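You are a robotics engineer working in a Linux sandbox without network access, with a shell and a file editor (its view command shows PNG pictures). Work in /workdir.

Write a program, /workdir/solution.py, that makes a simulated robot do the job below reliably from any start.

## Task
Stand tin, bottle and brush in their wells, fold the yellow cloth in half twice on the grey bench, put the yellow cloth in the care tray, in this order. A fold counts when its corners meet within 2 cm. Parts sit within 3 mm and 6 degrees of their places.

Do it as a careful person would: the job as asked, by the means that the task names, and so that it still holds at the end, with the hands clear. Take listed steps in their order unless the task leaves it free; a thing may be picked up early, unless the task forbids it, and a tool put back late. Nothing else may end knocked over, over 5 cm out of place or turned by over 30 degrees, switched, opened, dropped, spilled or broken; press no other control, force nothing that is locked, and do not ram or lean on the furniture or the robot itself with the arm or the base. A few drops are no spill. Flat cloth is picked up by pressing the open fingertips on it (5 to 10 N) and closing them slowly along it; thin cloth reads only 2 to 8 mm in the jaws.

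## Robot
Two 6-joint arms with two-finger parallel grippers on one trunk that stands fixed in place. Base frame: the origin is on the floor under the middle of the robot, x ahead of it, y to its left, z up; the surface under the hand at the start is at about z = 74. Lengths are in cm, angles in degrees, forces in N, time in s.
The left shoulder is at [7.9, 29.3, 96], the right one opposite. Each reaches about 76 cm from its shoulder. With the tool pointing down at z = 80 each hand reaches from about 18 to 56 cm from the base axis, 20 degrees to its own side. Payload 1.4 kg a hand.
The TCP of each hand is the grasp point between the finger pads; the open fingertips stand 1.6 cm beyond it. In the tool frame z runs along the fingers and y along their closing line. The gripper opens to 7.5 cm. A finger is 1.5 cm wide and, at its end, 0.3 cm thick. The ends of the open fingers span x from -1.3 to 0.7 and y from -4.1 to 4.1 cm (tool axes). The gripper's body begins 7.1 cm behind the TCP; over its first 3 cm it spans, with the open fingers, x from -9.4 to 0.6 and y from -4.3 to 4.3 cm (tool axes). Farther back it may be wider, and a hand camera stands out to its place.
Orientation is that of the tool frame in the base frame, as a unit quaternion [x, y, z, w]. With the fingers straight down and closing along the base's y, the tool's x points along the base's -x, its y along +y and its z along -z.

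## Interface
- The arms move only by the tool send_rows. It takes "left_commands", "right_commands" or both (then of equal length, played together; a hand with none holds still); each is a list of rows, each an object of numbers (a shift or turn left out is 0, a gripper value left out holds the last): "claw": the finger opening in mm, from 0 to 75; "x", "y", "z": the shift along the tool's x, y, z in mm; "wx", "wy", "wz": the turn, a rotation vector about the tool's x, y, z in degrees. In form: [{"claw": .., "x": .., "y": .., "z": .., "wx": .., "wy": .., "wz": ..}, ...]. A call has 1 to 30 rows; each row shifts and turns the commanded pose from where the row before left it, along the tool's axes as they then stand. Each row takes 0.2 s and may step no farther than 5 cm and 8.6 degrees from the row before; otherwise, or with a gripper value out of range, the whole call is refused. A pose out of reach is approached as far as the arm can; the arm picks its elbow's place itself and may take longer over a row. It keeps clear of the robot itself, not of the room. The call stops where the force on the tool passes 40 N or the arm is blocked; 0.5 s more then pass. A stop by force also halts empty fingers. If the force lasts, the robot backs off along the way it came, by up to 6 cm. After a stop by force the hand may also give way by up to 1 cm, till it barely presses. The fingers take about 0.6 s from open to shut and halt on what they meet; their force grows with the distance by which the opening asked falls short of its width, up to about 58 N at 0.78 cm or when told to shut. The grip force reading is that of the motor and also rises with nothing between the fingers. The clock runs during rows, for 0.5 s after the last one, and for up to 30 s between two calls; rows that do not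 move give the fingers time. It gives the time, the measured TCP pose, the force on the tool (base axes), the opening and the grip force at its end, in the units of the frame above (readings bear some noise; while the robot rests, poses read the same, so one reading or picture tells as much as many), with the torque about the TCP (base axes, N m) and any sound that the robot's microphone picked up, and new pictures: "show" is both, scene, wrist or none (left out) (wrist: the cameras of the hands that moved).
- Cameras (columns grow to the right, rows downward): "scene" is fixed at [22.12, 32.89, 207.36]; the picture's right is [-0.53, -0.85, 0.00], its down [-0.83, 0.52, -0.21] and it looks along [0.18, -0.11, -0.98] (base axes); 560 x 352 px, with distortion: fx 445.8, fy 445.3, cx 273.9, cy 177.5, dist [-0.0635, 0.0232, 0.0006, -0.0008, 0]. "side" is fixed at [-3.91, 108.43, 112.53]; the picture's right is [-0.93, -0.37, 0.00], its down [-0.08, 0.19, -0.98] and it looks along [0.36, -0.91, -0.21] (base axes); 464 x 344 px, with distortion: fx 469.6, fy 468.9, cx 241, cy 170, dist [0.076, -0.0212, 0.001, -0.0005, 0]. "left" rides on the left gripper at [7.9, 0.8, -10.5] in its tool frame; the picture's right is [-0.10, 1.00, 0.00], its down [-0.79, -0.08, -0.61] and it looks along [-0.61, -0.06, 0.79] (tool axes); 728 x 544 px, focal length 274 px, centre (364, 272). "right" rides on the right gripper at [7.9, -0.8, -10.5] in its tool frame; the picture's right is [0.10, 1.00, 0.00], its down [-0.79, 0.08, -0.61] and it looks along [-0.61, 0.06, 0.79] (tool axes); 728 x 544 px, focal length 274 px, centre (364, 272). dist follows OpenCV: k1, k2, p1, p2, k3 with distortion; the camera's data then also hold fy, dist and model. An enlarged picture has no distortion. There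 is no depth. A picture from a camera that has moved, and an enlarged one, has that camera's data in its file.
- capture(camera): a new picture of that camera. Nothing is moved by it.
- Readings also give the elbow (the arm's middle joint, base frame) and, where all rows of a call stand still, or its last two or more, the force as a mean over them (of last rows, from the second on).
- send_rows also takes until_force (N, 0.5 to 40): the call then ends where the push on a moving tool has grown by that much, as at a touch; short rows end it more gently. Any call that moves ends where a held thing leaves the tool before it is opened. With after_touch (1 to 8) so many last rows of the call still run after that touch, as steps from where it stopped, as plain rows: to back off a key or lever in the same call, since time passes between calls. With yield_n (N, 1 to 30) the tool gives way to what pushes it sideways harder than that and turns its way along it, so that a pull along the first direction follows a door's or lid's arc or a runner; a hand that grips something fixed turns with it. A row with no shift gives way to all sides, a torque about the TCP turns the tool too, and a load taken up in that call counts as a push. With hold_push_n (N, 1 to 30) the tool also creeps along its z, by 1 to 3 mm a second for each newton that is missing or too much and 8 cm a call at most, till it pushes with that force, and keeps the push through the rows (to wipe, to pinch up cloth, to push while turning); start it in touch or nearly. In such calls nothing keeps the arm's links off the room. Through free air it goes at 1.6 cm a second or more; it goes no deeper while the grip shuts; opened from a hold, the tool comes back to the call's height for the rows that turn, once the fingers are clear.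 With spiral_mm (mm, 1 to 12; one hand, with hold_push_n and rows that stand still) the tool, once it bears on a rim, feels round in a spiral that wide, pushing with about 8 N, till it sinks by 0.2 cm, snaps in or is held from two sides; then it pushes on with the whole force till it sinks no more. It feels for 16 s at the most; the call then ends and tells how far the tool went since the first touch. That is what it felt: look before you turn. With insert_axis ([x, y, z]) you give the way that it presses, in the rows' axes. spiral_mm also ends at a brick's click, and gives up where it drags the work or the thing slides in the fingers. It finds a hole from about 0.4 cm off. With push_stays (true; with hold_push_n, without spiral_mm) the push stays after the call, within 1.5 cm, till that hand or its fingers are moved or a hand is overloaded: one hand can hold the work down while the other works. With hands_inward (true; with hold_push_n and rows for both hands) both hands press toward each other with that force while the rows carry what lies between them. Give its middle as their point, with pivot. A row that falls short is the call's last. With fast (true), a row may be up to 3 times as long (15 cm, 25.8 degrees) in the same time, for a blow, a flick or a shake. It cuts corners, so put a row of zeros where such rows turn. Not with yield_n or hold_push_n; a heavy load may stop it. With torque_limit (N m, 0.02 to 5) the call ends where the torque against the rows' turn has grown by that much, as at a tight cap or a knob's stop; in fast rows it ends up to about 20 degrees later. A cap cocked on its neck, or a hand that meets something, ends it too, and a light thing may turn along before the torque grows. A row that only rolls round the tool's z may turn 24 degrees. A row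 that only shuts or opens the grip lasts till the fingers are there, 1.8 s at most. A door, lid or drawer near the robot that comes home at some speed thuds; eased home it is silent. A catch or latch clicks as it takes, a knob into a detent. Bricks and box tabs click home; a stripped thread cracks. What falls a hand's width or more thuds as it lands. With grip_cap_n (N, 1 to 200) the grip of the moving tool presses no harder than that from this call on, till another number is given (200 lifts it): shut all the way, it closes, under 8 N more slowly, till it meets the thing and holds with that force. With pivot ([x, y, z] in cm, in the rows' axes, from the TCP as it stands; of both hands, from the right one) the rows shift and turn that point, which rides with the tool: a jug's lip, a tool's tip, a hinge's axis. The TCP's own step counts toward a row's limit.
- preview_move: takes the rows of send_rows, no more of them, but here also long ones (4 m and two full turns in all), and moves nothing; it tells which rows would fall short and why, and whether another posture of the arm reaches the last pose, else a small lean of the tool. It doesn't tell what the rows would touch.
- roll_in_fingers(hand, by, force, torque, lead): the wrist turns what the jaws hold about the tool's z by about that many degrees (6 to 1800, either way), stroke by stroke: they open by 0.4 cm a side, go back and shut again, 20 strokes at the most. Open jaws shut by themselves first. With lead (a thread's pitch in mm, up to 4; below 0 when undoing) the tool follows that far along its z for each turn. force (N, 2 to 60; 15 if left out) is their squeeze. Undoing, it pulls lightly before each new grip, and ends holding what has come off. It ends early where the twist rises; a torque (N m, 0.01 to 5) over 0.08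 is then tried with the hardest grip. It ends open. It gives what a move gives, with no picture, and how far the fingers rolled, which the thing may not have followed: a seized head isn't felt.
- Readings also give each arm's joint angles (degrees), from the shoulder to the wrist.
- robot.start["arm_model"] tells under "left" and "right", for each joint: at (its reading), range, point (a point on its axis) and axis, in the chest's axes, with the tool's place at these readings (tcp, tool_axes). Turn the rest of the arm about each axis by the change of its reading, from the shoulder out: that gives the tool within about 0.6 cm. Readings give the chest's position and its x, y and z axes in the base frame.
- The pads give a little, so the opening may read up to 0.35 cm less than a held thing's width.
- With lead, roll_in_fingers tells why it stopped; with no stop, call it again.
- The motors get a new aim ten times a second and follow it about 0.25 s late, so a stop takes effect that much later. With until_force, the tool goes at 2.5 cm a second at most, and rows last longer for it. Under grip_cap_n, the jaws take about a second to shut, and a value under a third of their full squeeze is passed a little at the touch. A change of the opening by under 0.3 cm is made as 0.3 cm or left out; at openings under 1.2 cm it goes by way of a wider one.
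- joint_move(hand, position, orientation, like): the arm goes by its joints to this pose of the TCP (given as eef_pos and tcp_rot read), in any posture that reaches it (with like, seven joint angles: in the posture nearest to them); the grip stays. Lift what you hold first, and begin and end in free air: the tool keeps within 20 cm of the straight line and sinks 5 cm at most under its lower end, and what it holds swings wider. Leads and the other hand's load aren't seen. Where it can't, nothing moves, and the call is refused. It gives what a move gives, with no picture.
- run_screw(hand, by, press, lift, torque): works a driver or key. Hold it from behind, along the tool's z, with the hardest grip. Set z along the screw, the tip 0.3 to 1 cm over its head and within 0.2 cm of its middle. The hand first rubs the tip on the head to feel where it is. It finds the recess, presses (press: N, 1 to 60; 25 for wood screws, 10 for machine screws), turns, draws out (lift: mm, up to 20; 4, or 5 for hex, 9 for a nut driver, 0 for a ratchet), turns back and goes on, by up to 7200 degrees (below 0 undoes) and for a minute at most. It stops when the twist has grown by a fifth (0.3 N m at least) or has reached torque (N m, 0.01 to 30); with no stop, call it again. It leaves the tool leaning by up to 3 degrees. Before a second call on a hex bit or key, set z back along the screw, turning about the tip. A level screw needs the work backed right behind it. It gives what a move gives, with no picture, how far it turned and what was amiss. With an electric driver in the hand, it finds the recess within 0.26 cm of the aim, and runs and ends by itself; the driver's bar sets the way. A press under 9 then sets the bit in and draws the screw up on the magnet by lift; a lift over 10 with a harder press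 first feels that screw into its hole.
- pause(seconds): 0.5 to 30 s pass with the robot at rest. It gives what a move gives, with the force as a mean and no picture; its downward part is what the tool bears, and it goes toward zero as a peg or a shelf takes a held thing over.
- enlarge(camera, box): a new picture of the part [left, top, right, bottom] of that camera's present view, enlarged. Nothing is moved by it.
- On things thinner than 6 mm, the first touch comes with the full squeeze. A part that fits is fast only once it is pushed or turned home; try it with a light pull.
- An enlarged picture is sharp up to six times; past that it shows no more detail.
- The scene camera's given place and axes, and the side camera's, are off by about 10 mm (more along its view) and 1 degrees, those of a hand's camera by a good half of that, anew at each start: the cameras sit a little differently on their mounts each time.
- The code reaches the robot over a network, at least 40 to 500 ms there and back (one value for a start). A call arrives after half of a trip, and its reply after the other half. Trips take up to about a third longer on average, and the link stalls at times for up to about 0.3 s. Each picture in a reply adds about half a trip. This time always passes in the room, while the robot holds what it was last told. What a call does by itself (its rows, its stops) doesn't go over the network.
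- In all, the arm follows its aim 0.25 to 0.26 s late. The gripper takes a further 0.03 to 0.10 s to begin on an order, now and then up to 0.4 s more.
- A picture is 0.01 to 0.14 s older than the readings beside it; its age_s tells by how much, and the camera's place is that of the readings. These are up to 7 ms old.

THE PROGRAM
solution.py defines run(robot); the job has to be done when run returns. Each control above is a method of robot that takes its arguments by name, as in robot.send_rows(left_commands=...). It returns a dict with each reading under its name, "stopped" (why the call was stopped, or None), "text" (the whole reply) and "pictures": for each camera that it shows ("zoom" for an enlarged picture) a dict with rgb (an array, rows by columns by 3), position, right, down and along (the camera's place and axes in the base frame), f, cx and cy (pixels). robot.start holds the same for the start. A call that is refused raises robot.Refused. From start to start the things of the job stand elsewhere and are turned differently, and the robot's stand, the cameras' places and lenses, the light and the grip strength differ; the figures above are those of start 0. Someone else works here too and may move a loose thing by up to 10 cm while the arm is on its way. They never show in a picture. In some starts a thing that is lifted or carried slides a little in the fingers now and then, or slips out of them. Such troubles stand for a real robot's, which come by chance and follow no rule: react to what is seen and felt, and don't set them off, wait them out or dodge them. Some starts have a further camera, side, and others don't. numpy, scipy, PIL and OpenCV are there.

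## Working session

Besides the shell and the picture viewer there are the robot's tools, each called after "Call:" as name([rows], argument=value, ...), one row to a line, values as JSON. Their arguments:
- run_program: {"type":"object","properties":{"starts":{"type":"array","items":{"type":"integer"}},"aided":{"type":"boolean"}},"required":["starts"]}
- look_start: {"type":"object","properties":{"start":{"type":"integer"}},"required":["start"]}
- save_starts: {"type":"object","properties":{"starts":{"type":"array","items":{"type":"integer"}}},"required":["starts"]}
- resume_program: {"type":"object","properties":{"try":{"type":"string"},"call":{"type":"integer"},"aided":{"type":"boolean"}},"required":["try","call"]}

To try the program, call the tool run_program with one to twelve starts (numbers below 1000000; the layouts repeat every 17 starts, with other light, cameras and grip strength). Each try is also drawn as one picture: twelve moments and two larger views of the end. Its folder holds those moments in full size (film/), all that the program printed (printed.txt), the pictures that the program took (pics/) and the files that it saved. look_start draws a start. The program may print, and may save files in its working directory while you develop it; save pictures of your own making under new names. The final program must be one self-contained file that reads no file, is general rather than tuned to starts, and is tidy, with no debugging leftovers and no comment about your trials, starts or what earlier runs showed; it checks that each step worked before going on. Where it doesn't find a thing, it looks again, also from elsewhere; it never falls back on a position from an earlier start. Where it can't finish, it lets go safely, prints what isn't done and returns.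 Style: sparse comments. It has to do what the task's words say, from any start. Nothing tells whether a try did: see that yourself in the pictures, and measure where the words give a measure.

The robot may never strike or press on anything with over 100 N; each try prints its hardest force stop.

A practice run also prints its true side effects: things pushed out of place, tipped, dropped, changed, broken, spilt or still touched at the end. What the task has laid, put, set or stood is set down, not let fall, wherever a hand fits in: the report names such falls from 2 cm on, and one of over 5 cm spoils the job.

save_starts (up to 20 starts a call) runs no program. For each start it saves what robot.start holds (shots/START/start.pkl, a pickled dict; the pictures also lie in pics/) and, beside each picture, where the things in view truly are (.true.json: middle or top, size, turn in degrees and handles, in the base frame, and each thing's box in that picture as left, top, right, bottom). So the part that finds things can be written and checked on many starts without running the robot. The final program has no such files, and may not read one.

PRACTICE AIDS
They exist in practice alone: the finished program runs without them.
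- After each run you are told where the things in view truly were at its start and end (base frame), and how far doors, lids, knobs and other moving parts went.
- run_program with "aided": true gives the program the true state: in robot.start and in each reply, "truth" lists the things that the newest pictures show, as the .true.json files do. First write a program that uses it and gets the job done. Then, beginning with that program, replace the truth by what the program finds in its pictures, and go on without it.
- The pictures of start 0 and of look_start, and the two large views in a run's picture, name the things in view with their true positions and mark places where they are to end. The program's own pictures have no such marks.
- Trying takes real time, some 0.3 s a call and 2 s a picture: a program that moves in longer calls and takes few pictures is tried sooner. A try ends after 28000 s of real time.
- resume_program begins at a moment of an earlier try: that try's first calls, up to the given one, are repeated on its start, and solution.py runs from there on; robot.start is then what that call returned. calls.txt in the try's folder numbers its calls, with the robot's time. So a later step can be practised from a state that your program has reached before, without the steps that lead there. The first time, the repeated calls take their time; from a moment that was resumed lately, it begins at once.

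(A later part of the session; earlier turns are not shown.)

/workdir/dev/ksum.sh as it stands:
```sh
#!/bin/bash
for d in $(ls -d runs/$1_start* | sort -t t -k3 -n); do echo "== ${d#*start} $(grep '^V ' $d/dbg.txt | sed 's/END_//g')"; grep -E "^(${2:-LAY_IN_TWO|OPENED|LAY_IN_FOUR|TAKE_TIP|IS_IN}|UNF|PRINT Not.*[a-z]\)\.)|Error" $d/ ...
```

Call:
run_program(starts=[17,18,19,20,21,22,23,24,26,29,31,33], aided=true)

```text
start 17: the program ran to its end; ended at 368 s after 269 calls; force stops 0; side effects: none; picture: runs/070_start17/film.png
truly, at the start (base frame, cm): green wax tin middle [28.4, 0.7, 75.2], turned -108.0 degrees; wooden polishing brush middle [29.3, -17.4, 75.4], turned 47.0 degrees; leather cream bottle middle [30.2, -25.4, 77.4], turned -87.0 degrees; yellow cloth middle [41.6, 27.6, 74.1], its own corners [[28.5, 45.5, 74.1], [23.9, 15.6, 74.1], [53.9, 10.4, 74.1], [58.4, 40.3, 74.1]], 100% lying open; grey bench top [63.8, 0.3, 74.0], turned -90.0 degrees; care tray top [47.5, -7.0, 74.6], turned -90.0 degrees; wooden care tray middle [47.5, -14.2, 75.2], turned -90.0 degrees
truly, at the end (base frame, cm): green wax tin middle [28.4, 0.7, 75.2], turned -108.0 degrees; wooden polishing brush middle [29.3, -17.4, 75.4], turned 47.0 degrees; leather cream bottle middle [30.2, -25.4, 77.4], turned -87.0 degrees; yellow cloth middle [46.1, -8.4, 75.3], its own corners [[38.1, -2.7, 74.9], [38.8, -1.5, 75.3], [38.9, -1.7, 75.7], [38.3, -2.7, 74.7]], 25% lying open; grey bench top [63.8, 0.3, 74.0], turned -90.0 degrees; care tray top [47.5, -7.0, 74.6], turned -90.0 degrees; wooden care tray middle [47.5, -14.2, 75.2], turned -90.0 degrees

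start 18: the program ran to its end; ended at 379 s after 262 calls; force stops 0; side effects: none; picture: runs/070_start18/film.png
truly, at the start (base frame, cm): green wax tin middle [38.7, -9.0, 75.2], turned -86.0 degrees; wooden polishing brush middle [40.3, -30.0, 75.4], turned 2.0 degrees; leather cream bottle middle [38.3, -39.3, 77.4], turned -66.0 degrees; yellow cloth middle [53.2, 15.3, 74.1], its own corners [[37.3, 30.7, 74.1], [37.8, 0.5, 74.1], [68.2, 0.4, 74.1], [67.6, 30.7, 74.1]], 100% lying open; grey bench top [73.7, -9.7, 74.0], turned -90.0 degrees; care tray top [57.5, -17.0, 74.6], turned -90.0 degrees; wooden care tray middle [57.5, -24.2, 75.2], turned -90.0 degrees
truly, at the end (base frame, cm): green wax tin middle [38.7, -9.0, 75.2], turned -86.0 degrees; wooden polishing brush middle [40.3, -30.0, 75.4], turned 2.0 degrees; leather cream bottle middle [38.3, -39.3, 77.4], turned -66.0 degrees; yellow cloth middle [56.7, -16.3, 75.1], its own corners [[49.1, -9.3, 74.8], [50.7, -7.6, 75.6], [50.3, -8.8, 75.6], [49.4, -9.7, 74.7]], 28% lying open; grey bench top [73.7, -9.7, 74.0], turned -90.0 degrees; care tray top [57.5, -17.0, 74.6], turned -90.0 degrees; glue brush middle [14.2, 70.6, 76.3], turned -170.0 degrees; white charger middle [27.7, 81.8, 86.6], turned -90.0 degrees; crusted glue pot middle [-8.1, 79.6, 81.3], turned 180.0 degrees; wooden care tray middle [57.5, -24.2, 75.2], turned -90.0 degrees; glue-caked board middle [-8.3, 79.6, 77.0], turned -179.0 degrees

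start 19: the program ran to its end; ended at 284 s after 197 calls; force stops 0; side effects: none; picture: runs/070_start19/film.png
truly, at the start (base frame, cm): green wax tin middle [35.9, -5.9, 75.2], turned -87.0 degrees; wooden polishing brush middle [34.9, -18.1, 75.4], turned 150.0 degrees; leather cream bottle middle [33.8, -34.1, 77.4], turned -108.0 degrees; yellow cloth middle [53.1, 21.5, 74.1], its own corners [[38.0, 37.8, 74.1], [36.9, 7.5, 74.1], [67.3, 5.8, 74.1], [68.4, 36.1, 74.1]], 100% lying open; grey bench top [68.7, -4.7, 74.0], turned -90.0 degrees; care tray top [52.5, -12.0, 74.6], turned -90.0 degrees; wooden care tray middle [52.5, -19.2, 75.2], turned -90.0 degrees
truly, at the end (base frame, cm): green wax tin middle [35.9, -5.9, 75.2], turned -87.0 degrees; wooden polishing brush middle [34.9, -18.1, 75.4], turned 150.0 degrees; leather cream bottle middle [33.8, -34.1, 77.4], turned -108.0 degrees; yellow cloth middle [31.0, 9.9, 71.0], its own corners [[42.5, 18.3, 74.1], [27.3, 16.1, 60.5], [26.5, 15.4, 60.2], [42.6, 17.3, 74.1]], 31% lying open; grey bench top [68.7, -4.7, 74.0], turned -90.0 degrees; care tray top [52.5, -12.0, 74.6], turned -90.0 degrees; wooden care tray middle [52.5, -19.2, 75.2], turned -90.0 degrees

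start 20: the program ran to its end; ended at 462 s after 316 calls; force stops 0; side effects: none; picture: runs/070_start20/film.png
truly, at the start (base frame, cm): green wax tin middle [37.1, -15.5, 75.2], turned -101.0 degrees; wooden polishing brush middle [39.1, -28.6, 75.4], turned -126.0 degrees; leather cream bottle middle [42.6, -36.1, 77.4], turned -73.0 degrees; yellow cloth middle [54.0, 18.8, 74.1], its own corners [[37.0, 33.1, 74.1], [39.7, 2.9, 74.1], [70.0, 5.0, 74.1], [67.3, 35.2, 74.1]], 100% lying open; grey bench top [73.7, -9.7, 74.0], turned -90.0 degrees; care tray top [57.5, -17.0, 74.6], turned -90.0 degrees
truly, at the end (base frame, cm): green wax tin middle [37.1, -15.5, 75.2], turned -101.0 degrees; wooden polishing brush middle [39.1, -28.6, 75.4], turned -126.0 degrees; leather cream bottle middle [42.6, -36.1, 77.4], turned -73.0 degrees; yellow cloth middle [56.6, -17.2, 75.3], its own corners [[48.3, -12.3, 74.9], [48.1, -10.9, 75.6], [47.8, -12.0, 75.9], [48.8, -12.4, 74.7]], 26% lying open; grey bench top [73.7, -9.7, 74.0], turned -90.0 degrees; care tray top [57.5, -17.0, 74.6], turned -90.0 degrees; white charger middle [27.7, 81.8, 86.6], turned -90.0 degrees; wooden care tray middle [57.5, -24.2, 75.2], turned -90.0 degrees

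start 21: the program ran to its end; ended at 358 s after 268 calls; force stops 0; side effects: none; picture: runs/070_start21/film.png
truly, at the start (base frame, cm): green wax tin middle [39.8, -11.7, 75.2], turned -80.0 degrees; wooden polishing brush middle [40.3, -25.4, 75.4], turned -136.0 degrees; leather cream bottle middle [42.4, -36.7, 77.4], turned -73.0 degrees; yellow cloth middle [53.2, 19.4, 74.1], its own corners [[37.5, 35.1, 74.1], [37.6, 4.8, 74.1], [67.9, 4.3, 74.1], [67.9, 34.5, 74.1]], 100% lying open; grey bench top [73.7, -9.7, 74.0], turned -90.0 degrees; care tray top [57.5, -17.0, 74.6], turned -90.0 degrees
truly, at the end (base frame, cm): green wax tin middle [39.8, -11.7, 75.2], turned -80.0 degrees; wooden polishing brush middle [40.3, -25.4, 75.4], turned -136.0 degrees; leather cream bottle middle [42.4, -36.7, 77.4], turned -73.0 degrees; yellow cloth middle [58.2, -16.9, 75.1], its own corners [[53.0, -8.0, 74.8], [53.1, -7.8, 75.5], [53.3, -8.6, 75.6], [52.7, -8.5, 74.7]], 27% lying open; grey bench top [73.7, -9.7, 74.0], turned -90.0 degrees; care tray top [57.5, -17.0, 74.6], turned -90.0 degrees; glue brush middle [14.2, 70.6, 76.3], turned -170.0 degrees; wooden care tray middle [57.5, -24.2, 75.2], turned -90.0 degrees

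start 22: the program ran to its end; ended at 237 s after 188 calls; force stops 0; side effects: none; picture: runs/070_start22/film.png
truly, at the start (base frame, cm): green wax tin middle [39.3, -16.3, 75.2], turned -105.0 degrees; wooden polishing brush middle [40.0, -29.9, 75.4], turned 47.0 degrees; leather cream bottle middle [40.9, -39.4, 77.4], turned -84.0 degrees; yellow cloth middle [54.2, 11.4, 74.1], its own corners [[38.5, 27.0, 74.1], [38.6, -3.2, 74.1], [69.0, -3.7, 74.1], [68.9, 26.6, 74.1]], 100% lying open; grey bench top [73.7, -9.7, 74.0], turned -90.0 degrees; care tray top [57.5, -17.0, 74.6], turned -90.0 degrees
truly, at the end (base frame, cm): green wax tin middle [39.3, -16.3, 75.2], turned -105.0 degrees; wooden polishing brush middle [40.0, -29.9, 75.4], turned 47.0 degrees; leather cream bottle middle [40.9, -39.4, 77.4], turned -84.0 degrees; yellow cloth middle [51.6, 10.9, 74.2], its own corners [[64.3, 21.4, 74.2], [35.9, 14.1, 74.3], [35.1, 13.9, 74.1], [63.8, 21.8, 74.1]], 53% lying open; grey bench top [73.7, -9.7, 74.0], turned -90.0 degrees; care tray top [57.5, -17.0, 74.6], turned -90.0 degrees; glue brush middle [14.2, 70.6, 76.3], turned -170.0 degrees; white charger middle [27.7, 81.8, 86.6], turned -90.0 degrees; crusted glue pot middle [-8.1, 79.6, 81.3], turned 180.0 degrees; glue-caked board middle [-8.3, 79.6, 77.0], turned -179.0 degrees; wooden care tray middle [57.5, -24.2, 75.2], turned -90.0 degrees

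start 23: the program ran to its end; ended at 392 s after 275 calls; force stops 0; side effects: none; picture: runs/070_start23/film.png
truly, at the start (base frame, cm): green wax tin middle [35.3, -5.2, 75.2], turned -113.0 degrees; wooden polishing brush middle [34.1, -18.5, 75.4], turned -114.0 degrees; leather cream bottle middle [36.0, -28.0, 77.4], turned -86.0 degrees; yellow cloth middle [53.0, 25.0, 74.1], its own corners [[33.6, 35.8, 74.1], [42.0, 6.7, 74.1], [71.3, 14.5, 74.1], [63.0, 43.6, 74.1]], 100% lying open; grey bench top [68.8, 0.3, 74.0], turned -90.0 degrees; care tray top [52.5, -7.0, 74.6], turned -90.0 degrees; wooden care tray middle [52.5, -14.2, 75.2], turned -90.0 degrees
truly, at the end (base frame, cm): green wax tin middle [35.3, -5.2, 75.2], turned -113.0 degrees; wooden polishing brush middle [34.1, -18.5, 75.4], turned -114.0 degrees; leather cream bottle middle [36.0, -28.0, 77.4], turned -86.0 degrees; yellow cloth middle [52.5, -7.9, 75.2], its own corners [[44.3, -1.2, 74.9], [45.7, -1.0, 75.4], [46.3, -2.1, 75.9], [43.9, -1.1, 74.7]], 26% lying open; grey bench top [68.8, 0.3, 74.0], turned -90.0 degrees; care tray top [52.5, -7.0, 74.6], turned -90.0 degrees; glue brush middle [9.2, 80.6, 76.3], turned -170.0 degrees; white charger middle [22.7, 91.8, 86.6], turned -90.0 degrees; wooden care tray middle [52.5, -14.2, 75.2], turned -90.0 degrees

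start 24: the program ran to its end; ended at 470 s after 282 calls; force stops 0; side effects: none; picture: runs/070_start24/film.png
truly, at the start (base frame, cm): green wax tin middle [39.6, -16.5, 75.2], turned -90.0 degrees; wooden polishing brush middle [39.1, -28.1, 75.4], turned 129.0 degrees; leather cream bottle middle [39.2, -36.9, 77.4], turned -101.0 degrees; yellow cloth middle [55.9, 14.1, 74.1], its own corners [[36.8, 25.4, 74.1], [44.4, -3.9, 74.1], [74.0, 3.2, 74.1], [66.4, 32.5, 74.1]], 100% lying open; grey bench top [73.7, -9.7, 74.0], turned -90.0 degrees; care tray top [57.5, -17.0, 74.6], turned -90.0 degrees; wooden care tray middle [57.5, -24.2, 75.2], turned -90.0 degrees
truly, at the end (base frame, cm): green wax tin middle [39.6, -16.5, 75.2], turned -90.0 degrees; wooden polishing brush middle [39.1, -28.1, 75.4], turned 129.0 degrees; leather cream bottle middle [39.2, -36.9, 77.4], turned -101.0 degrees; yellow cloth middle [56.3, -17.5, 75.1], its own corners [[49.5, -10.2, 74.9], [49.3, -10.1, 75.2], [49.1, -10.5, 75.5], [48.7, -10.3, 74.7]], 27% lying open; grey bench top [73.7, -9.7, 74.0], turned -90.0 degrees; care tray top [57.5, -17.0, 74.6], turned -90.0 degrees; glue brush middle [14.2, 70.6, 76.3], turned -170.0 degrees; wooden care tray middle [57.5, -24.2, 75.2], turned -90.0 degrees

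start 26: the program ran to its end; ended at 260 s after 193 calls; force stops 0; side effects: none; picture: runs/070_start26/film.png
truly, at the start (base frame, cm): green wax tin middle [27.8, -16.7, 75.2], turned -108.0 degrees; wooden polishing brush middle [30.3, -30.4, 75.4], turned 147.0 degrees; leather cream bottle middle [28.3, -40.7, 77.4], turned -88.0 degrees; yellow cloth middle [46.8, 11.5, 74.1], its own corners [[34.3, 29.8, 74.1], [28.7, 0.1, 74.1], [58.5, -6.1, 74.1], [64.0, 23.6, 74.1]], 100% lying open; grey bench top [63.7, -14.7, 74.0], turned -90.0 degrees; care tray top [47.5, -22.0, 74.6], turned -90.0 degrees; wooden care tray middle [47.5, -29.2, 75.2], turned -90.0 degrees
truly, at the end (base frame, cm): green wax tin middle [27.8, -16.7, 75.2], turned -108.0 degrees; wooden polishing brush middle [30.3, -30.4, 75.4], turned 147.0 degrees; leather cream bottle middle [28.3, -40.7, 77.4], turned -88.0 degrees; yellow cloth middle [46.0, 9.5, 74.2], its own corners [[59.2, 19.9, 74.2], [30.4, 13.1, 74.1], [29.7, 12.6, 74.1], [58.7, 19.9, 74.1]], 52% lying open; grey bench top [63.7, -14.7, 74.0], turned -90.0 degrees; care tray top [47.5, -22.0, 74.6], turned -90.0 degrees; glue brush middle [4.2, 65.6, 76.3], turned -170.0 degrees; wooden care tray middle [47.5, -29.2, 75.2], turned -90.0 degrees; thread spool middle [15.4, 93.3, 79.6], turned 180.0 degrees

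start 29: the program ran to its end; ended at 341 s after 261 calls; force stops 0; side effects: none; picture: runs/070_start29/film.png
truly, at the start (base frame, cm): green wax tin middle [28.6, -11.1, 75.2], turned -91.0 degrees; wooden polishing brush middle [27.0, -20.4, 75.4], turned -164.0 degrees; leather cream bottle middle [27.4, -34.0, 77.4], turned -68.0 degrees; yellow cloth middle [40.5, 13.2, 74.1], its own corners [[24.7, 28.8, 74.1], [25.0, -1.5, 74.1], [55.3, -1.8, 74.1], [55.1, 28.5, 74.1]], 100% lying open; grey bench top [63.7, -9.7, 74.0], turned -90.0 degrees; care tray top [47.5, -17.0, 74.6], turned -90.0 degrees; wooden care tray middle [47.5, -24.2, 75.2], turned -90.0 degrees
truly, at the end (base frame, cm): green wax tin middle [28.6, -11.1, 75.2], turned -91.0 degrees; wooden polishing brush middle [27.0, -20.4, 75.4], turned -164.0 degrees; leather cream bottle middle [27.4, -34.0, 77.4], turned -68.0 degrees; yellow cloth middle [48.6, -17.7, 75.1], its own corners [[42.9, -9.6, 74.9], [43.0, -8.1, 75.4], [42.6, -9.6, 75.7], [43.2, -9.9, 74.7]], 28% lying open; grey bench top [63.7, -9.7, 74.0], turned -90.0 degrees; care tray top [47.5, -17.0, 74.6], turned -90.0 degrees; wooden care tray middle [47.5, -24.2, 75.2], turned -90.0 degrees

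start 31: the program ran to its end; ended at 362 s after 251 calls; force stops 0; side effects: none; picture: runs/070_start31/film.png
truly, at the start (base frame, cm): green wax tin middle [34.4, -5.9, 75.2], turned -117.0 degrees; wooden polishing brush middle [36.1, -17.8, 75.4], turned -19.0 degrees; leather cream bottle middle [37.7, -32.2, 77.4], turned -96.0 degrees; yellow cloth middle [48.2, 19.6, 74.1], its own corners [[31.8, 34.5, 74.1], [33.3, 4.3, 74.1], [63.7, 5.2, 74.1], [62.1, 35.5, 74.1]], 100% lying open; grey bench top [68.7, -4.7, 74.0], turned -90.0 degrees; care tray top [52.5, -12.0, 74.6], turned -90.0 degrees
truly, at the end (base frame, cm): green wax tin middle [34.4, -5.9, 75.2], turned -117.0 degrees; wooden polishing brush middle [36.1, -17.8, 75.4], turned -19.0 degrees; leather cream bottle middle [37.7, -32.2, 77.4], turned -96.0 degrees; yellow cloth middle [53.3, -12.0, 75.1], its own corners [[48.1, -3.2, 74.7], [49.5, -1.9, 75.3], [49.3, -2.9, 75.6], [48.8, -3.4, 74.7]], 27% lying open; grey bench top [68.7, -4.7, 74.0], turned -90.0 degrees; care tray top [52.5, -12.0, 74.6], turned -90.0 degrees; white charger middle [22.7, 86.8, 86.6], turned -90.0 degrees; wooden care tray middle [52.5, -19.2, 75.2], turned -90.0 degrees

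start 33: the program ran to its end; ended at 296 s after 184 calls; force stops 0; side effects: none; picture: runs/070_start33/film.png
truly, at the start (base frame, cm): green wax tin middle [40.1, -14.1, 75.2], turned -82.0 degrees; wooden polishing brush middle [39.8, -29.2, 75.4], turned -110.0 degrees; leather cream bottle middle [41.8, -39.3, 77.4], turned -67.0 degrees; yellow cloth middle [57.4, 11.6, 74.1], its own corners [[41.8, 27.4, 74.1], [41.7, -2.9, 74.1], [72.0, -3.6, 74.1], [72.2, 26.6, 74.1]], 100% lying open; grey bench top [73.7, -14.7, 74.0], turned -90.0 degrees; care tray top [57.5, -22.0, 74.6], turned -90.0 degrees
truly, at the end (base frame, cm): green wax tin middle [40.1, -14.1, 75.2], turned -82.0 degrees; wooden polishing brush middle [39.8, -29.2, 75.4], turned -110.0 degrees; leather cream bottle middle [41.8, -39.3, 77.4], turned -67.0 degrees; yellow cloth middle [50.4, 9.0, 74.2], its own corners [[63.6, 19.4, 74.2], [35.0, 12.7, 74.1], [34.0, 12.1, 74.1], [62.8, 19.5, 74.1]], 52% lying open; grey bench top [73.7, -14.7, 74.0], turned -90.0 degrees; care tray top [57.5, -22.0, 74.6], turned -90.0 degrees; wooden care tray middle [57.5, -29.2, 75.2], turned -90.0 degrees
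```

```bash
cd /workdir; dev/ksum.sh 070 "TURN_STRIP|SHUT|WIPED|SMOOTHED|TAKE_TIP|IS_IN" | cut -c1-110; for s in 19 22 26 33; do echo == $s; grep -A60 TURN_STRIP runs/070_start$s/dbg.txt | grep -v "^  #" | head -12 | cut -c1-150; done
```

```text
== 17 V INSET=5.4 STROKES=(0, 2.5)
TURN_STRIP L -0.1 0.2 0.1 R 0.6 0.2 0.2 dir 14 29.1 19.9
SHUT 0.42 0.0 T -2.8 3.8 0.8 B -2.9 3.2 -0.2 low T-B 0.1 0.3 0.1
WIPED LT 0.0 0.4 0.2 RT 1.6 0.2 1.2 RB 1.3 0.2 1.4 max 2.0
SMOOTHED LT 0.0 0.4 0.2 RT 1.7 0.4 0.6 RB 1.4 0.4 0.8 max 1.8
SMOOTHED LT -0.1 0.4 0.2 RT 1.6 0.5 0.6 RB 1.4 0.5 0.8 max 1.8
TIP 0.45 LT -0.4 0.1 0.2 RT 0.2 1.6 0.5 RB 0.2 1.3 0.8 max 1.7
TRAY None LT -0.2 0.0 0.2 RT 0.5 1.2 0.6 RB 0.6 1.0 1.0 max 1.5 at -9.0 12.0 1.1
== 18 V INSET=7.5 STROKES=(0, 2.5)
TURN_STRIP L 0.1 0.2 0.3 R 0.5 -0.1 0.2 dir 15 32.5 11.1
SHUT 0.43 0.0 T -3.7 5.4 0.3 B -4.3 5.6 -0.0 low T-B 0.1 0.2 0.2
WIPED LT -0.1 0.6 0.1 RT 2.1 0.3 0.6 RB 1.0 0.4 1.0 max 2.3
SMOOTHED LT -0.1 0.6 0.1 RT 2.1 0.3 0.7 RB 1.0 0.5 0.9 max 2.3
SMOOTHED LT -0.1 0.5 0.2 RT 2.1 0.4 0.5 RB 1.0 0.5 0.8 max 2.2
TIP 0.32 LT -0.5 0.1 0.2 RT 0.6 2.1 0.6 RB 0.1 0.9 0.8 max 2.3
TRAY None LT -0.3 0.4 0.1 RT 1.3 2.1 0.9 RB 0.9 0.9 0.9 max 2.6 at -7.6 15.3 1.2
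== 19 V INSET=9.7 STROKES=(0, 2.5)
TURN_STRIP L -0.3 1.0 0.0 R 0.2 0.8 0.0 dir 14 29.6 16.6
SHUT 0.39 0.0 T -4.2 8.5 0.3 B -4.4 7.7 0.3 low T-B -0.1 1.0 0.0
PRINT Not done fold the cloth a second time put the cloth in the tray the cloth was not seen lying as it shoul
== 20 V INSET=5.4 STROKES=(2.5,)
TURN_STRIP L 0.0 0.3 0.2 R 0.6 0.5 0.1 dir 14 35.9 11.8
SHUT 0.44 0.0 T -3.2 4.5 1.6 B -3.2 4.0 0.3 low T-B -0.0 0.3 0.2
WIPED LT -0.1 0.5 0.2 RT 1.4 0.8 1.1 RB 0.5 0.4 1.7 max 2.0
SMOOTHED LT -0.1 0.4 0.2 RT 1.3 0.9 0.9 RB 0.6 0.7 1.0 max 1.8
TIP False 3.81 LT -0.4 0.1 0.2 RT -0.1 1.6 0.9 RB -0.2 0.8 1.0 max 1.8
TIP 0.24 LT -0.4 0.0 0.2 RT -0.4 1.6 0.9 RB -0.5 0.8 1.0 max 1.9
TRAY None LT -0.5 0.1 0.2 RT -0.7 1.5 0.9 RB -1.0 0.4 1.2 max 1.9 at -9.3 12.3 1.3
== 21 V INSET=7.5 STROKES=(2.5,)
TURN_STRIP L 0.4 -0.1 0.1 R 0.9 0.7 0.0 dir 15 34.1 12.7
SHUT 0.42 0.0 T -3.8 5.6 0.3 B -4.5 5.3 -0.0 low T-B 0.4 -0.2 0.1
WIPED LT 0.4 0.2 0.1 RT 1.0 1.1 0.4 RB 0.6 0.8 0.7 max 1.5
SMOOTHED LT 0.5 0.2 0.1 RT 1.0 1.1 0.5 RB 0.6 0.8 0.6 max 1.6
TIP 0.36 LT 0.1 0.4 0.1 RT -0.2 1.3 0.9 RB 0.2 0.5 0.9 max 1.6
TRAY None LT 0.3 0.5 0.1 RT 0.4 0.7 0.8 RB 0.6 -0.1 0.9 max 1.1 at -4.5 16.0 1.2
== 22 V INSET=9.7 STROKES=(2.5,)
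TURN_STRIP L 0.5 -0.4 0.1 R 0.8 0.2 0.2 dir 16 35.8 10.3
PRINT Not done fold the cloth a second time put the cloth in the tray the cloth could not be folded a second t
== 23 V INSET=5.4 STROKES=(0, 2.5)
TURN_STRIP L 0.2 -0.5 0.1 R 0.7 -0.1 0.2 dir 15 29.0 23.3
SHUT 0.63 0.0 T -2.5 2.9 0.9 B -2.4 3.6 0.0 low T-B 0.1 -0.4 0.1
WIPED LT 0.1 -0.1 0.1 RT 0.6 -0.7 1.1 RB -0.6 -0.8 1.5 max 1.8
SMOOTHED LT 0.1 -0.1 0.1 RT 0.7 -0.6 0.7 RB -0.4 -0.7 1.2 max 1.4
SMOOTHED LT 0.1 -0.1 0.1 RT 0.7 -0.5 0.7 RB -0.5 -0.7 0.9 max 1.2
TIP 0.44 LT 0.1 0.1 0.1 RT 1.4 0.3 0.7 RB 1.4 -1.0 1.1 max 2.0
TRAY None LT 0.4 -0.1 0.2 RT 1.8 0.1 0.7 RB 2.4 -1.0 1.2 max 2.9 at -7.4 12.8 1.2
== 24 V INSET=7.5 STROKES=(0, 2.5)
TURN_STRIP L 0.2 -0.3 0.2 R 0.7 0.2 0.2 dir 15 32.8 11.9
SHUT 0.42 0.0 T -3.0 5.4 0.3 B -4.4 5.0 -0.1 low T-B 0.1 -0.3 0.2
WIPED LT 0.1 -0.2 0.1 RT 0.7 0.4 0.8 RB 0.2 0.5 1.1 max 1.2
SMOOTHED LT 0.1 -0.2 0.1 RT 0.6 0.5 0.7 RB 0.1 0.6 0.9 max 1.1
SMOOTHED LT 0.1 -0.2 0.2 RT 0.7 0.5 0.5 RB 0.1 0.6 0.7 max 1.0
TIP 0.35 LT 0.3 0.0 0.2 RT -0.1 0.9 0.5 RB -0.4 0.4 0.8 max 1.0
TRAY None LT 0.8 0.1 0.2 RT 0.6 0.2 0.5 RB 0.4 -0.2 0.8 max 0.9 at -8.3 13.9 1.1
== 26 V INSET=9.7 STROKES=(0, 2.5)
TURN_STRIP L 0.5 -0.0 0.1 R 0.7 0.5 0.0 dir 14 29.4 10.7
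PRINT Not done fold the cloth a second time put the cloth in the tray the cloth could not be folded a second t
== 29 V INSET=5.4 STROKES=(2.5,)
TURN_STRIP L 0.3 0.0 0.1 R 0.7 0.5 0.1 dir 15 28.3 12.8
SHUT 0.4 0.0 T -3.4 3.3 1.8 B -3.1 3.4 -0.1 low T-B 0.0 0.2 0.2
WIPED LT 0.2 0.7 0.1 RT 1.4 1.6 0.6 RB 0.1 1.0 1.2 max 2.2
SMOOTHED LT 0.1 0.7 0.2 RT 1.3 1.8 0.5 RB 0.1 1.1 0.8 max 2.3
TIP 0.35 LT -0.5 0.4 0.1 RT -0.8 2.0 0.4 RB -0.9 0.5 0.8 max 2.2
TRAY None LT -0.3 0.3 0.2 RT -0.2 1.8 0.7 RB -0.6 0.3 1.0 max 1.9 at -4.6 14.9 1.2
== 31 V INSET=7.5 STROKES=(2.5,)
TURN_STRIP L -0.5 0.7 0.0 R 0.3 -0.0 0.2 dir 14 29.4 16.6
SHUT 0.61 0.0 T -3.7 5.8 0.8 B -3.9 5.8 0.3 low T-B -0.4 0.8 0.0
WIPED LT -0.6 0.9 0.1 RT 1.3 1.0 0.6 RB 0.4 0.8 1.6 max 2.0
SMOOTHED LT -0.7 0.9 0.1 RT 1.3 1.1 0.6 RB 0.4 1.0 1.1 max 2.1
TIP 0.32 LT -1.2 -0.1 0.0 RT 0.0 1.6 0.5 RB 0.0 0.4 1.0 max 2.1
TRAY None LT -0.7 0.2 0.0 RT 0.7 1.5 0.6 RB 0.5 0.5 0.9 max 2.0 at -3.6 16.3 1.1
== 33 V INSET=9.7 STROKES=(2.5,)
TURN_STRIP L 0.8 -0.1 0.1 R 1.0 0.6 0.0 dir 15 33.5 10.5
PRINT Not done fold the cloth a second time put the cloth in the tray the cloth could not be folded a second t
== 19
TURN_STRIP (('L', [-0.3, 1.0, 0.0], 'R', [0.2, 0.8, 0.0]), 'dir', 14, [29.6, 16.6])
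STATE turned call 142 clock 206.7 at [58.32 15.64 78.05]
SEE_SHEET [29.4, 14.3]
CLOTH_CORNER [(1, [0.2, -0.4], [0.1]), (2, [0.4, 0.4], [0.1])]
SHUT 0.39 0.0 T [-4.2, 8.5, 0.3] B [-4.4, 7.7, 0.3] low T-B [-0.1, 1.0, 0.0]
STOP ('LT', [-0.3, 1.0, 0.0], 'RT', [-17.0, -7.4, 5.5], 'RB', [-17.0, -8.2, 5.5], 'max 19.8')
CLOTH_CORNER None
STOP ('LT', [-0.3, 1.0, 0.0], 'RT', [-11.0, -5.6, 3.6], 'RB', [-11.0, -6.4, 3.6], 'max 13.5')
CLOTH_CORNER None
SHORT ["left hand out of reach, approached as far as the arm can: row 1 (row 1: the arm would meet the robot's body; short by 0.4 cm and 0.0 degrees)"
SHORT ["left hand out of reach, approached as far as the arm can: row 1 (row 1: the arm would meet the robot's body; short by 2.7 cm and 1.0 degrees)"
SHORT ["left hand out of reach, approached as far as the arm can: row 1 (row 1: the arm would meet the robot's body; short by 4.4 cm and 1.0 degrees)"
== 22
TURN_STRIP (('L', [0.5, -0.4, 0.1], 'R', [0.8, 0.2, 0.2]), 'dir', 16, [35.8, 10.3])
STATE turned call 146 clock 189.4 at [63.46 12.85 78.68]
SEE_SHEET [29.5, 14.9]
CLOTH_CORNER None
SEE_SHEET [29.4, 14.8]
CLOTH_CORNER None
SEE_SHEET [29.4, 14.9]
CLOTH_CORNER None
SEE_SHEET [29.3, 14.9]
CLOTH_CORNER None
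PRINT Not done: fold the cloth a second time, put the cloth in the tray (the cloth could not be folded a second time).
END ([('tin', [-23.9, 18.4, -0.6], 0), ('bottle', [-12.6, -1.2, -0.6], 0), ('brush', [-13.5, 1.7, -0.6], 0, -43)], 'tray', [0.0, 0.0]) ('LT', [0.5, -0
== 26
TURN_STRIP (('L', [0.5, -0.0, 0.1], 'R', [0.7, 0.5, 0.0]), 'dir', 14, [29.4, 10.7])
STATE turned call 151 clock 208.9 at [57.37 11.57 77.23]
SEE_SHEET [29.7, 14.4]
CLOTH_CORNER None
SEE_SHEET [29.6, 14.4]
CLOTH_CORNER None
SEE_SHEET [29.6, 14.4]
CLOTH_CORNER None
SEE_SHEET [29.6, 14.6]
CLOTH_CORNER None
PRINT Not done: fold the cloth a second time, put the cloth in the tray (the cloth could not be folded a second time).
END ([('tin', [-25.4, 23.0, -0.6], 0), ('bottle', [-15.2, 2.5, -0.6], 0), ('brush', [-13.2, 6.2, -0.6], 0, 57)], 'tray', [0.0, 0.0]) ('LT', [0.5, -0.0
== 33
TURN_STRIP (('L', [0.8, -0.1, 0.1], 'R', [1.0, 0.6, 0.0]), 'dir', 15, [33.5, 10.5])
STATE turned call 142 clock 233.6 at [62.32 11.15 76.42]
SEE_SHEET [29.6, 15.0]
CLOTH_CORNER None
SEE_SHEET [29.6, 15.0]
CLOTH_CORNER None
SEE_SHEET [29.6, 14.9]
CLOTH_CORNER None
SEE_SHEET [29.6, 14.9]
CLOTH_CORNER None
PRINT Not done: fold the cloth a second time, put the cloth in the tray (the cloth could not be folded a second time).
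END ([('tin', [-23.1, 25.6, -0.6], 0), ('bottle', [-11.7, 3.9, -0.6], 0), ('brush', [-13.7, 7.4, -0.6], 0, -20)], 'tray', [0.0, 0.0]) ('LT', [0.8, -0.
```

```bash
cd /workdir; cat dev/p2.py dev/psum.sh; for r in 028 045; do for d in runs/${r}_start*; do echo "$d: $(grep -cE 'left the tool' $d/dbg.txt) lost, $(grep -c SLID $d/dbg.txt) slid, $(grep -E '^CARRY.*False' $d/dbg.txt | tr '\n' ' ') $(grep -E '^(UNF|PRINT)' $d/dbg.txt | cut -c1-80)"; done; done; ls runs | cut -d_ -f1 | uniq -c | awk '{printf "%s:%s ", $2, $1}'
```

```text
NAMES = dict(tin='green wax tin', bottle='leather cream bottle', brush='wooden polishing brush')
SHOTS = []; RIG = []
def true_part(rig, p):
    t = rig.robot.truth[NAMES[p.name]]; c = apply(TW(rig), t['centre'])
    return flat(c[0], c[1], t['yaw'] + 90 + bearing(TW(rig)[:3, 0]), c[2] - p.height / 2), t.get('tilt')
def true_tray(rig):
    t = rig.robot.truth['care tray']; return TW(rig) @ flat(*t['top'][:2], t['yaw'] + 90) @ flat(0, -7.2, 0, 0)
_look = Rig.look
def _look2(rig, arm):
    view = _look(rig, arm); T = TW(rig)
    SHOTS.append(dict(n=rig.robot.n, tag=arm.name, cam=view.pose, tool=arm.pose, read=arm.read, opening=arm.opening, tray=rig.tray, TW=T, truth=dict(rig.robot.truth)))
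    _pk.dump(SHOTS, open('shots.pkl', 'wb')); return view
Rig.look = _look2
def traced(name, show=lambda *a: ''):
    f = globals()[name]
    def g(*a, **k):
        r = f(*a, **k); LOG(name.upper(), show(r, *a)); return r
    globals()[name] = g
def _err(rig, p, pose):
    g, tilt = true_part(rig, p); return None if pose is None else (pose[:3, 3] - g[:3, 3]).round(2)
def _well(r, rig, view, p, pose, parts):
    g, tilt = true_part(rig, p); tr = (inverse(true_tray(rig) @ p.seat) @ g)[:3, 3]
    if r is None: return '%s MISSING tray true %s tilt %s' % (p.name, tr, tilt)
    m = inverse(r @ p.seat) @ pose; return '%s seen %s tilt %.1f true %s tilt %s err %s seated %s' % (p.name, m[:3, 3], np.degrees(np.arccos(m[2, 2])), tr, tilt, m[:3, 3] - tr, is_seated(p, pose, r))
traced('tray_behind', _well)
_sh = Part.seen_held
def _sh2(p, view, tool, held):
    r = _sh(p, view, tool, held)
    if r is None: LOG('HELD MISSING', p.name)
    elif norm((r - held)[:3, 3]) > 0.5: LOG('SLID', p.name, (r - held)[:3, 3])
    return r
Part.seen_held = _sh2
traced('put_back', lambda r, rig, p, *a: p.name)
traced('spot', lambda r, rig, v, p, *a: '%s %s' % (p.name, _err(rig, p, r)))
traced('pick_up', lambda r, rig, p, *a: '%s %s w %.2f' % (p.name, None if r is None else _err(rig, p, rig.right.pose @ r), rig.right.opening))
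traced('carry', lambda r, rig, p, *a: '%s %s' % (p.name, r))
traced('lower_into_well', lambda r, rig, p, *a: '%s %s' % (p.name, r[1]))
@guarded
def run(robot):
    rig = setup(robot, ''); survey(rig, rig.right); parts = make_parts()
    for p in parts: stand_in_well(rig, p, parts)
    LOG('DONE', [((inverse(true_tray(rig) @ p.seat) @ true_part(rig, p)[0])[:3, 3].round(1).tolist(), true_part(rig, p)[1]) for p in parts], (true_tray(rig) - rig.TW @ flat(*(np.array([t for t in robot.start['truth'] if t['name'] == 'care tray'][0]['top'][:2]) + [0, -7.2])))[:2, 3])
#!/bin/bash
for d in $(ls -d runs/$1_start* | sort -t t -k3 -n); do echo -n "${d#*start}: "; grep -E '^(DONE|UNF|SLID|PUT_BACK|PICK_UP.*None|(CARRY|LOWER).*False$|.*MISSING|[A-Za-z]*Error)|spiral|left the tool' $d/dbg.txt | sed -E 's/.*spiral.*/spiral/; s/.*t=([0-9.]*) real.*p=(\[[^]]*\]).*left the tool.*/SLIP \2/; s/ +/ /g; s/DONE.*\] \[/DONE tray [/' | cut -c1-90 | tr '\n' '|'; echo; done
python3 - $1 <<'E'
import glob,re,sys,numpy as np
for n in ('tin','bottle','brush'):
    E=[];S=[];T=[]
    for f in glob.glob('runs/%s_start*/dbg.txt'%sys.argv[1]):
        for l in open(f):
            if l.startswith('TRAY_BEHIND '+n+' seen'):
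                a=[np.array(x.split(),float) for x in re.findall(r'\[([^\]]*)\]',l)]; (E if a[1][2]>0.9 else S).append(a[2])
                if a[1][2]<0.1: T.append(a[1][:2])
    if E and S: print(n,len(E),np.mean(E,0).round(2),np.std(E,0).round(2),len(S),np.mean(S,0).round(2),np.std(S,0).round(2),'rest',np.mean(T,0).round(2))
E
runs/028_start1: 0 lost, 1 slid,  
runs/028_start20: 2 lost, 0 slid, CARRY tin False CARRY bottle False  UNFINISHED the bottle was not found standing
runs/028_start21: 1 lost, 0 slid, CARRY brush False  UNFINISHED the brush could not be stood in its well
runs/028_start26: 0 lost, 1 slid,  
runs/028_start33: 0 lost, 0 slid,  UNFINISHED the bottle was not found standing
runs/028_start34: 0 lost, 0 slid,  
runs/028_start41: 1 lost, 0 slid, CARRY tin False  UNFINISHED the tin was not found standing
runs/028_start5: 1 lost, 1 slid,  
runs/045_start51: 1 lost, 3 slid, CARRY tin False  PRINT All steps are done.
runs/045_start52: 0 lost, 0 slid,  PRINT All steps are done.
runs/045_start53: 1 lost, 0 slid, CARRY brush False  PRINT All steps are done.
runs/045_start54: 0 lost, 0 slid,  PRINT All steps are done.
runs/045_start57: 0 lost, 0 slid,  PRINT All steps are done.
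runs/045_start60: 1 lost, 0 slid,  PRINT All steps are done.
runs/045_start61: 1 lost, 0 slid, CARRY brush False  PRINT All steps are done.
runs/045_start63: 0 lost, 0 slid,  PRINT All steps are done.
runs/045_start64: 0 lost, 0 slid,  PRINT All steps are done.
runs/045_start65: 1 lost, 0 slid,  PRINT All steps are done.
runs/045_start66: 2 lost, 0 slid, CARRY brush False  PRINT All steps are done.
runs/045_start67: 0 lost, 0 slid,  PRINT All steps are done.
002:1 003:1 004:1 005:1 006:1 007:6 008:3 009:2 010:4 011:12 012:12 013:12 014:2 015:12 016:10 017:12 018:3 019:3 020:12 021:12 022:6 023:6 024:1 025:12 026:12 027:10 028:8 029:12 030:12 031:5 032:8 033:6 034:8 035:12 036:12 037:1 038:1 039:12 040:12 041:12 042:12 043:12 044:12 045:12 046:12 047:12 048:12 049:12 050:12 051:12 052:12 053:12 054:1 055:12 056:12 057:1 058:12 059:12 060:1 061:12 062:1 063:1 064:12 065:1 066:1 067:12 068:12 069:12 070:12 
```

```bash
cd /workdir; cat src/b_pictures.py src/c_tray.py
```

```text
# ---------------------------------------------------------------- pictures

class View:
    """An undistorted picture, its colours scaled so that the bench is white, and its camera's pose."""

    def __init__(self, picture, pose):
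        rgb = cv2.GaussianBlur(np.asarray(picture["rgb"], np.float32), (0, 0), 0.8)
        self.rgb = rgb / self.white(rgb)
        self.focal, self.centre = picture["f"], np.array([picture["cx"], picture["cy"]])
        self.size = np.array(rgb.shape[1::-1])
        self.pose = pose
        self.hidden = np.zeros(rgb.shape[:2], np.uint8)

    @staticmethod
    def white(rgb):
        pixels = rgb[::4, ::4].reshape(-1, 3)
        pale = pixels[pixels.min(1) > 0.68 * pixels.max(1)]
        if len(pale) < 50:
            return np.float32(np.percentile(pixels, 90))
        level = pale.mean(1)
        return np.median(pale[level >= 0.7 * np.percentile(level, 97)], 0)

    def pixels(self, points, pose=None):
        """Where points lie in the picture; with a pose they are given in that frame."""
        to_camera = inverse(self.pose) if pose is None else inverse(self.pose) @ pose
        local = apply(to_camera, points)
        return local[..., :2] / np.maximum(local[..., 2:], 0.5) * self.focal + self.centre

    def on_level(self, pixels, z):
        pixels = np.asarray(pixels, float)
        rays = np.concatenate([(pixels - self.centre) / self.focal, np.ones(pixels.shape[:-1] + (1,))], -1)
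        rays = rays @ self.pose[:3, :3].T
        return self.pose[:3, 3] + rays * (z - self.pose[2, 3]) / rays[..., 2:]

    def shows(self, pixels):
        inside = ((pixels > 1) & (pixels < self.size - 2)).all(-1)
        index = np.clip(np.rint(pixels), 0, self.size - 1).astype(int)
        return inside & (self.hidden[index[..., 1], index[..., 0]] == 0)

    def colours(self, pixels):
        where = [pixels[..., 1], pixels[..., 0]]
        return np.stack([map_coordinates(self.rgb[..., k], where, order=1, mode="nearest") for k in range(3)], -1)

    def hide(self, points, pose):
        corners = np.clip(self.pixels(points, pose), -4000, 4000).astype(np.int32)
        cv2.fillConvexPoly(self.hidden, cv2.convexHull(corners), 1)


class Plan:
    """A view redrawn as seen from above; rows run along x and columns along y."""

    def __init__(self, view, low, high, z=BENCH, cell=0.2):
        self.low, self.cell = np.array(low, float), cell
        x, y = np.meshgrid(np.arange(low[0], high[0], cell), np.arange(low[1], high[1], cell), indexing="ij")
        self.places = np.stack([x, y], -1)
        pixels = view.pixels(np.stack([x, y, np.full_like(x, z)], -1))
        self.rgb, self.seen = view.colours(pixels), view.shows(pixels)

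    def place(self, row, column):
        return self.low + self.cell * np.stack([row, column], -1)


def is_brown(rgb):
    red, green, blue = np.moveaxis(rgb, -1, 0)
    return (red > 1.17 * green) & (blue > 0.62 * green) & (green < 0.75)


def is_green(rgb):
    red, green, _ = np.moveaxis(rgb, -1, 0)
    return (green > 1.2 * red) & (green < 0.8)


def is_yellow(rgb):
    red, green, blue = np.moveaxis(rgb, -1, 0)
    return (blue < 0.76 * green) & (red > 0.95 * green) & (green - blue > 1.7 * (red - green)) & (green > 0.25)


def edges(points, along, outward, contrast):
    """Rows of edge points: place, direction, outward side, and how the colour rises outward."""
    parts = np.broadcast_arrays(*(np.asarray(a, float) for a in (points, along, outward, contrast)))
    return np.concatenate(parts, -1)


def find_edges(view, pose, model, reach):
    """Looks across each model edge for the nearest strong step in colour."""
    points, along, outward, contrast = np.split(model, 4, axis=1)
    pixels = view.pixels(points, pose)
    normal = unit(view.pixels(points + 0.01 * along, pose) - pixels)[:, ::-1] * [1, -1]
    normal *= np.sign(((view.pixels(points + 0.01 * outward, pose) - pixels) * normal).sum(1))[:, None]
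    steps = np.arange(-reach - 0.5, reach + 0.6, 0.5)
    line = pixels[:, None] + normal[:, None] * steps[None, :, None]
    slope = np.gradient(view.colours(line), axis=1) * 2
    signed = np.einsum("nsc,nc->ns", slope, contrast)
    strength = np.where(contrast.any(1)[:, None], signed, np.linalg.norm(slope, axis=2) / 2)
    peak = (strength[:, 1:-1] >= strength[:, :-2]) & (strength[:, 1:-1] >= strength[:, 2:])
    merit = np.where(peak & view.shows(line)[:, 1:-1], strength[:, 1:-1], 0) / (1 + (steps[1:-1] / reach) ** 2)
    rows, best = np.arange(len(points)), merit.argmax(1) + 1
    before, top, after = (strength[rows, best + k] for k in (-1, 0, 1))
    offset = steps[best] + np.clip(0.25 * (before - after) / np.minimum(before - 2 * top + after, -1e-9), -0.5, 0.5)
    seen = view.shows(pixels)
    return pixels + normal * offset[:, None], normal, seen & (merit.max(1) > 0) & (top > 0.015), seen


class Fit:
    """A model's pose, refined until its edges lie on those of the picture."""

    def __init__(self, view, guess, model_from, doubt, reaches, pivot=np.zeros(3)):
        """model_from(eye) gives the edges seen from that place in the model's frame. doubt is the
        guess's uncertainty, as a turn about the pivot and a shift, both in the model's frame."""
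        change, prior = np.zeros(6), np.diag(1 / np.asarray(doubt, float) ** 2)
        for reach in reaches:
            pose = guess @ about(pivot, change)
            model = model_from(apply(inverse(pose), view.pose[:3, 3]))
            found, normal, usable, seen = find_edges(view, pose, model, reach)
            points, found, normal = model[usable, :3], found[usable], normal[usable]

            def misses(values):
                return ((view.pixels(points, guess @ about(pivot, values)) - found) * normal).sum(1)

            for scale in (reach / 2, reach / 3, reach / 4, reach / 5):
                miss = misses(change)
                slopes = np.array([(misses(change + 1e-3 * axis) - miss) / 1e-3 for axis in np.eye(6)]).T
                weight = 1 / (1 + (miss / scale) ** 2) ** 2 / max(scale, 1.0) ** 2
                self.information = slopes.T @ (slopes * weight[:, None])
                change = change - np.linalg.solve(self.information + prior, slopes.T @ (miss * weight) + prior @ change)
        self.pose, self.change = guess @ about(pivot, change), change
        self.hits = int((np.abs(misses(change)) < 0.35 * reaches[-1]).sum())
        self.share = self.hits / max(int(seen.sum()), 1)


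def circle(radius, count, middle=(0, 0)):
    normals = heading(np.arange(count) * 360 / count).T
    return normals * radius + middle, normals


def rectangle(half, spacing, middle=(0, 0)):
    points, normals = [], []
    for axis in (0, 1):
        run = np.linspace(-1, 1, int(2 * half[1 - axis] / spacing) + 2)[1:-1] * half[1 - axis]
        for sign in (-1, 1):
            normal = sign * np.eye(2)[axis]
            points.append(normal * half[axis] + run[:, None] * np.eye(2)[1 - axis] + middle)
            normals.append(np.tile(normal, (len(run), 1)))
    return np.concatenate(points), np.concatenate(normals)


def level_edges(shape, z, contrast):
    points, normals = shape
    zero = np.zeros(len(points))
    return edges(np.c_[points, zero + z], np.c_[-normals[:, 1], normals[:, 0], zero], np.c_[normals, zero], contrast)


def faces(shape, eye):
    return ((eye[:2] - shape[0]) * shape[1]).sum(1) > 0


def wall_outline(shape, foot, top, eye, contrast):
    """An upright wall's outline: its foot where it faces the eye, else its top."""
    return level_edges(shape, np.where(faces(shape, eye), foot, top), contrast)


# ---------------------------------------------------------------- the tray

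TRAY_HALF, TRAY_TOP, TRAY_FLOOR, WELL_WALL = (10.5, 18.0), 2.4, 0.6, 0.49
TIN_WELL, BOTTLE_WELL, BRUSH_WELL, CLOTH_BAY = (5.71, -10.53), (-4.0, -14.03), (-4.0, -7.41), (0.0, 7.2)
TO_BROWN, TO_PALE = (1.0, -1.0, 0.0), (-0.25, 0.35, 0.35)


def tray_edges(eye):
    model = [wall_outline(rectangle(TRAY_HALF, 0.8), 0, TRAY_TOP, eye, TO_PALE)]
    for outside in (0, 1):
        wall = outside * WELL_WALL
        for (points, normals), top in ((circle(2.89 + wall, 40, TIN_WELL), 1.33),
                                       (circle(1.68 + wall, 28, BOTTLE_WELL), 1.5),
                                       (rectangle((4.62 + wall, 1.72 + wall), 0.6, BRUSH_WELL), 1.3)):
            model.append(wall_outline((points, normals * (2 * outside - 1)), TRAY_FLOOR, top, eye, TO_BROWN))
    return np.concatenate(model)


def beyond_tray(tray, places):
    """How far places lie outside the tray's outline."""
    return (np.abs((places[..., :2] - tray[:2, 3]) @ tray[:2, :2]) - TRAY_HALF).max(-1)


def tray_pattern():
    """Points on and around the tray, with the weights of brown and of green at each."""
    grid = np.mgrid[-12.5:12.6:1.0, -20.5:20.6:1.0].reshape(2, -1).T
    inside = (np.abs(grid) < TRAY_HALF).all(1)
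    rims = np.concatenate([circle(3.15, 20, TIN_WELL)[0], circle(1.95, 12, BOTTLE_WELL)[0],
                           rectangle((4.85, 1.95), 1.0, BRUSH_WELL)[0]])
    points = np.r_[np.c_[grid, np.full(len(grid), 1.5)], np.c_[rims, np.full(len(rims), 1.3)]]
    return (points, np.r_[np.where(inside, 1.0, -3.0), np.zeros(len(rims))],
            np.r_[np.zeros(len(grid)), np.full(len(rims), 2.0)])


def tray_merit(view):
    """A function that tells how well a pose of the tray suits the colours in the view."""
    points, brown_weight, green_weight = tray_pattern()
    brown, green = is_brown(view.rgb), is_green(view.rgb)

    def merit(pose):
        pixels = view.pixels(points, pose)
        seen = view.shows(pixels)
        column, row = np.rint(pixels[seen]).astype(int).T
        return brown_weight[seen] @ brown[row, column] + green_weight[seen] @ green[row, column]

    return merit


def align_tray(view, guess, pivot, doubt):
    """A rough pose of the tray, by a narrowing search around the guess."""
    merit, best = tray_merit(view), np.zeros(6)
    scatter = np.random.default_rng(0).normal(size=(5, 400, 6)) * doubt
    for scale, changes in zip((1.0, 0.6, 0.35, 0.2, 0.12), scatter):
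        best = max(best + scale * np.r_[np.zeros((1, 6)), changes],
                   key=lambda change: merit(guess @ about(pivot, change)) - 2 * norm(change / doubt) ** 2)
    return guess @ about(pivot, best)


def search_tray(view):
    """The tray's rough pose, from a view of the whole bench."""
    plan = Plan(view, (15, -65), (85, 45), BENCH + 1.5, 0.5)
    brown = (is_brown(plan.rgb) & plan.seen).astype(np.float32)
    grid = np.moveaxis(np.mgrid[-24:24.1:0.5, -24:24.1:0.5], 0, -1)
    poses = []
    for yaw in range(-90, 90, 3):
        beyond = (np.abs(grid @ turn([0, 0, yaw])[:2, :2]) - TRAY_HALF).max(-1)
        pattern = np.where(beyond < 0, 1, np.where(beyond < 2.5, -2, 0)).astype(np.float32)
        match = cv2.filter2D(brown, -1, pattern, borderType=cv2.BORDER_CONSTANT)
        place = plan.place(*np.unravel_index(match.argmax(), match.shape))
        poses += [flat(*place, yaw), flat(*place, yaw + 180)]
    return max(poses, key=tray_merit(view))
```

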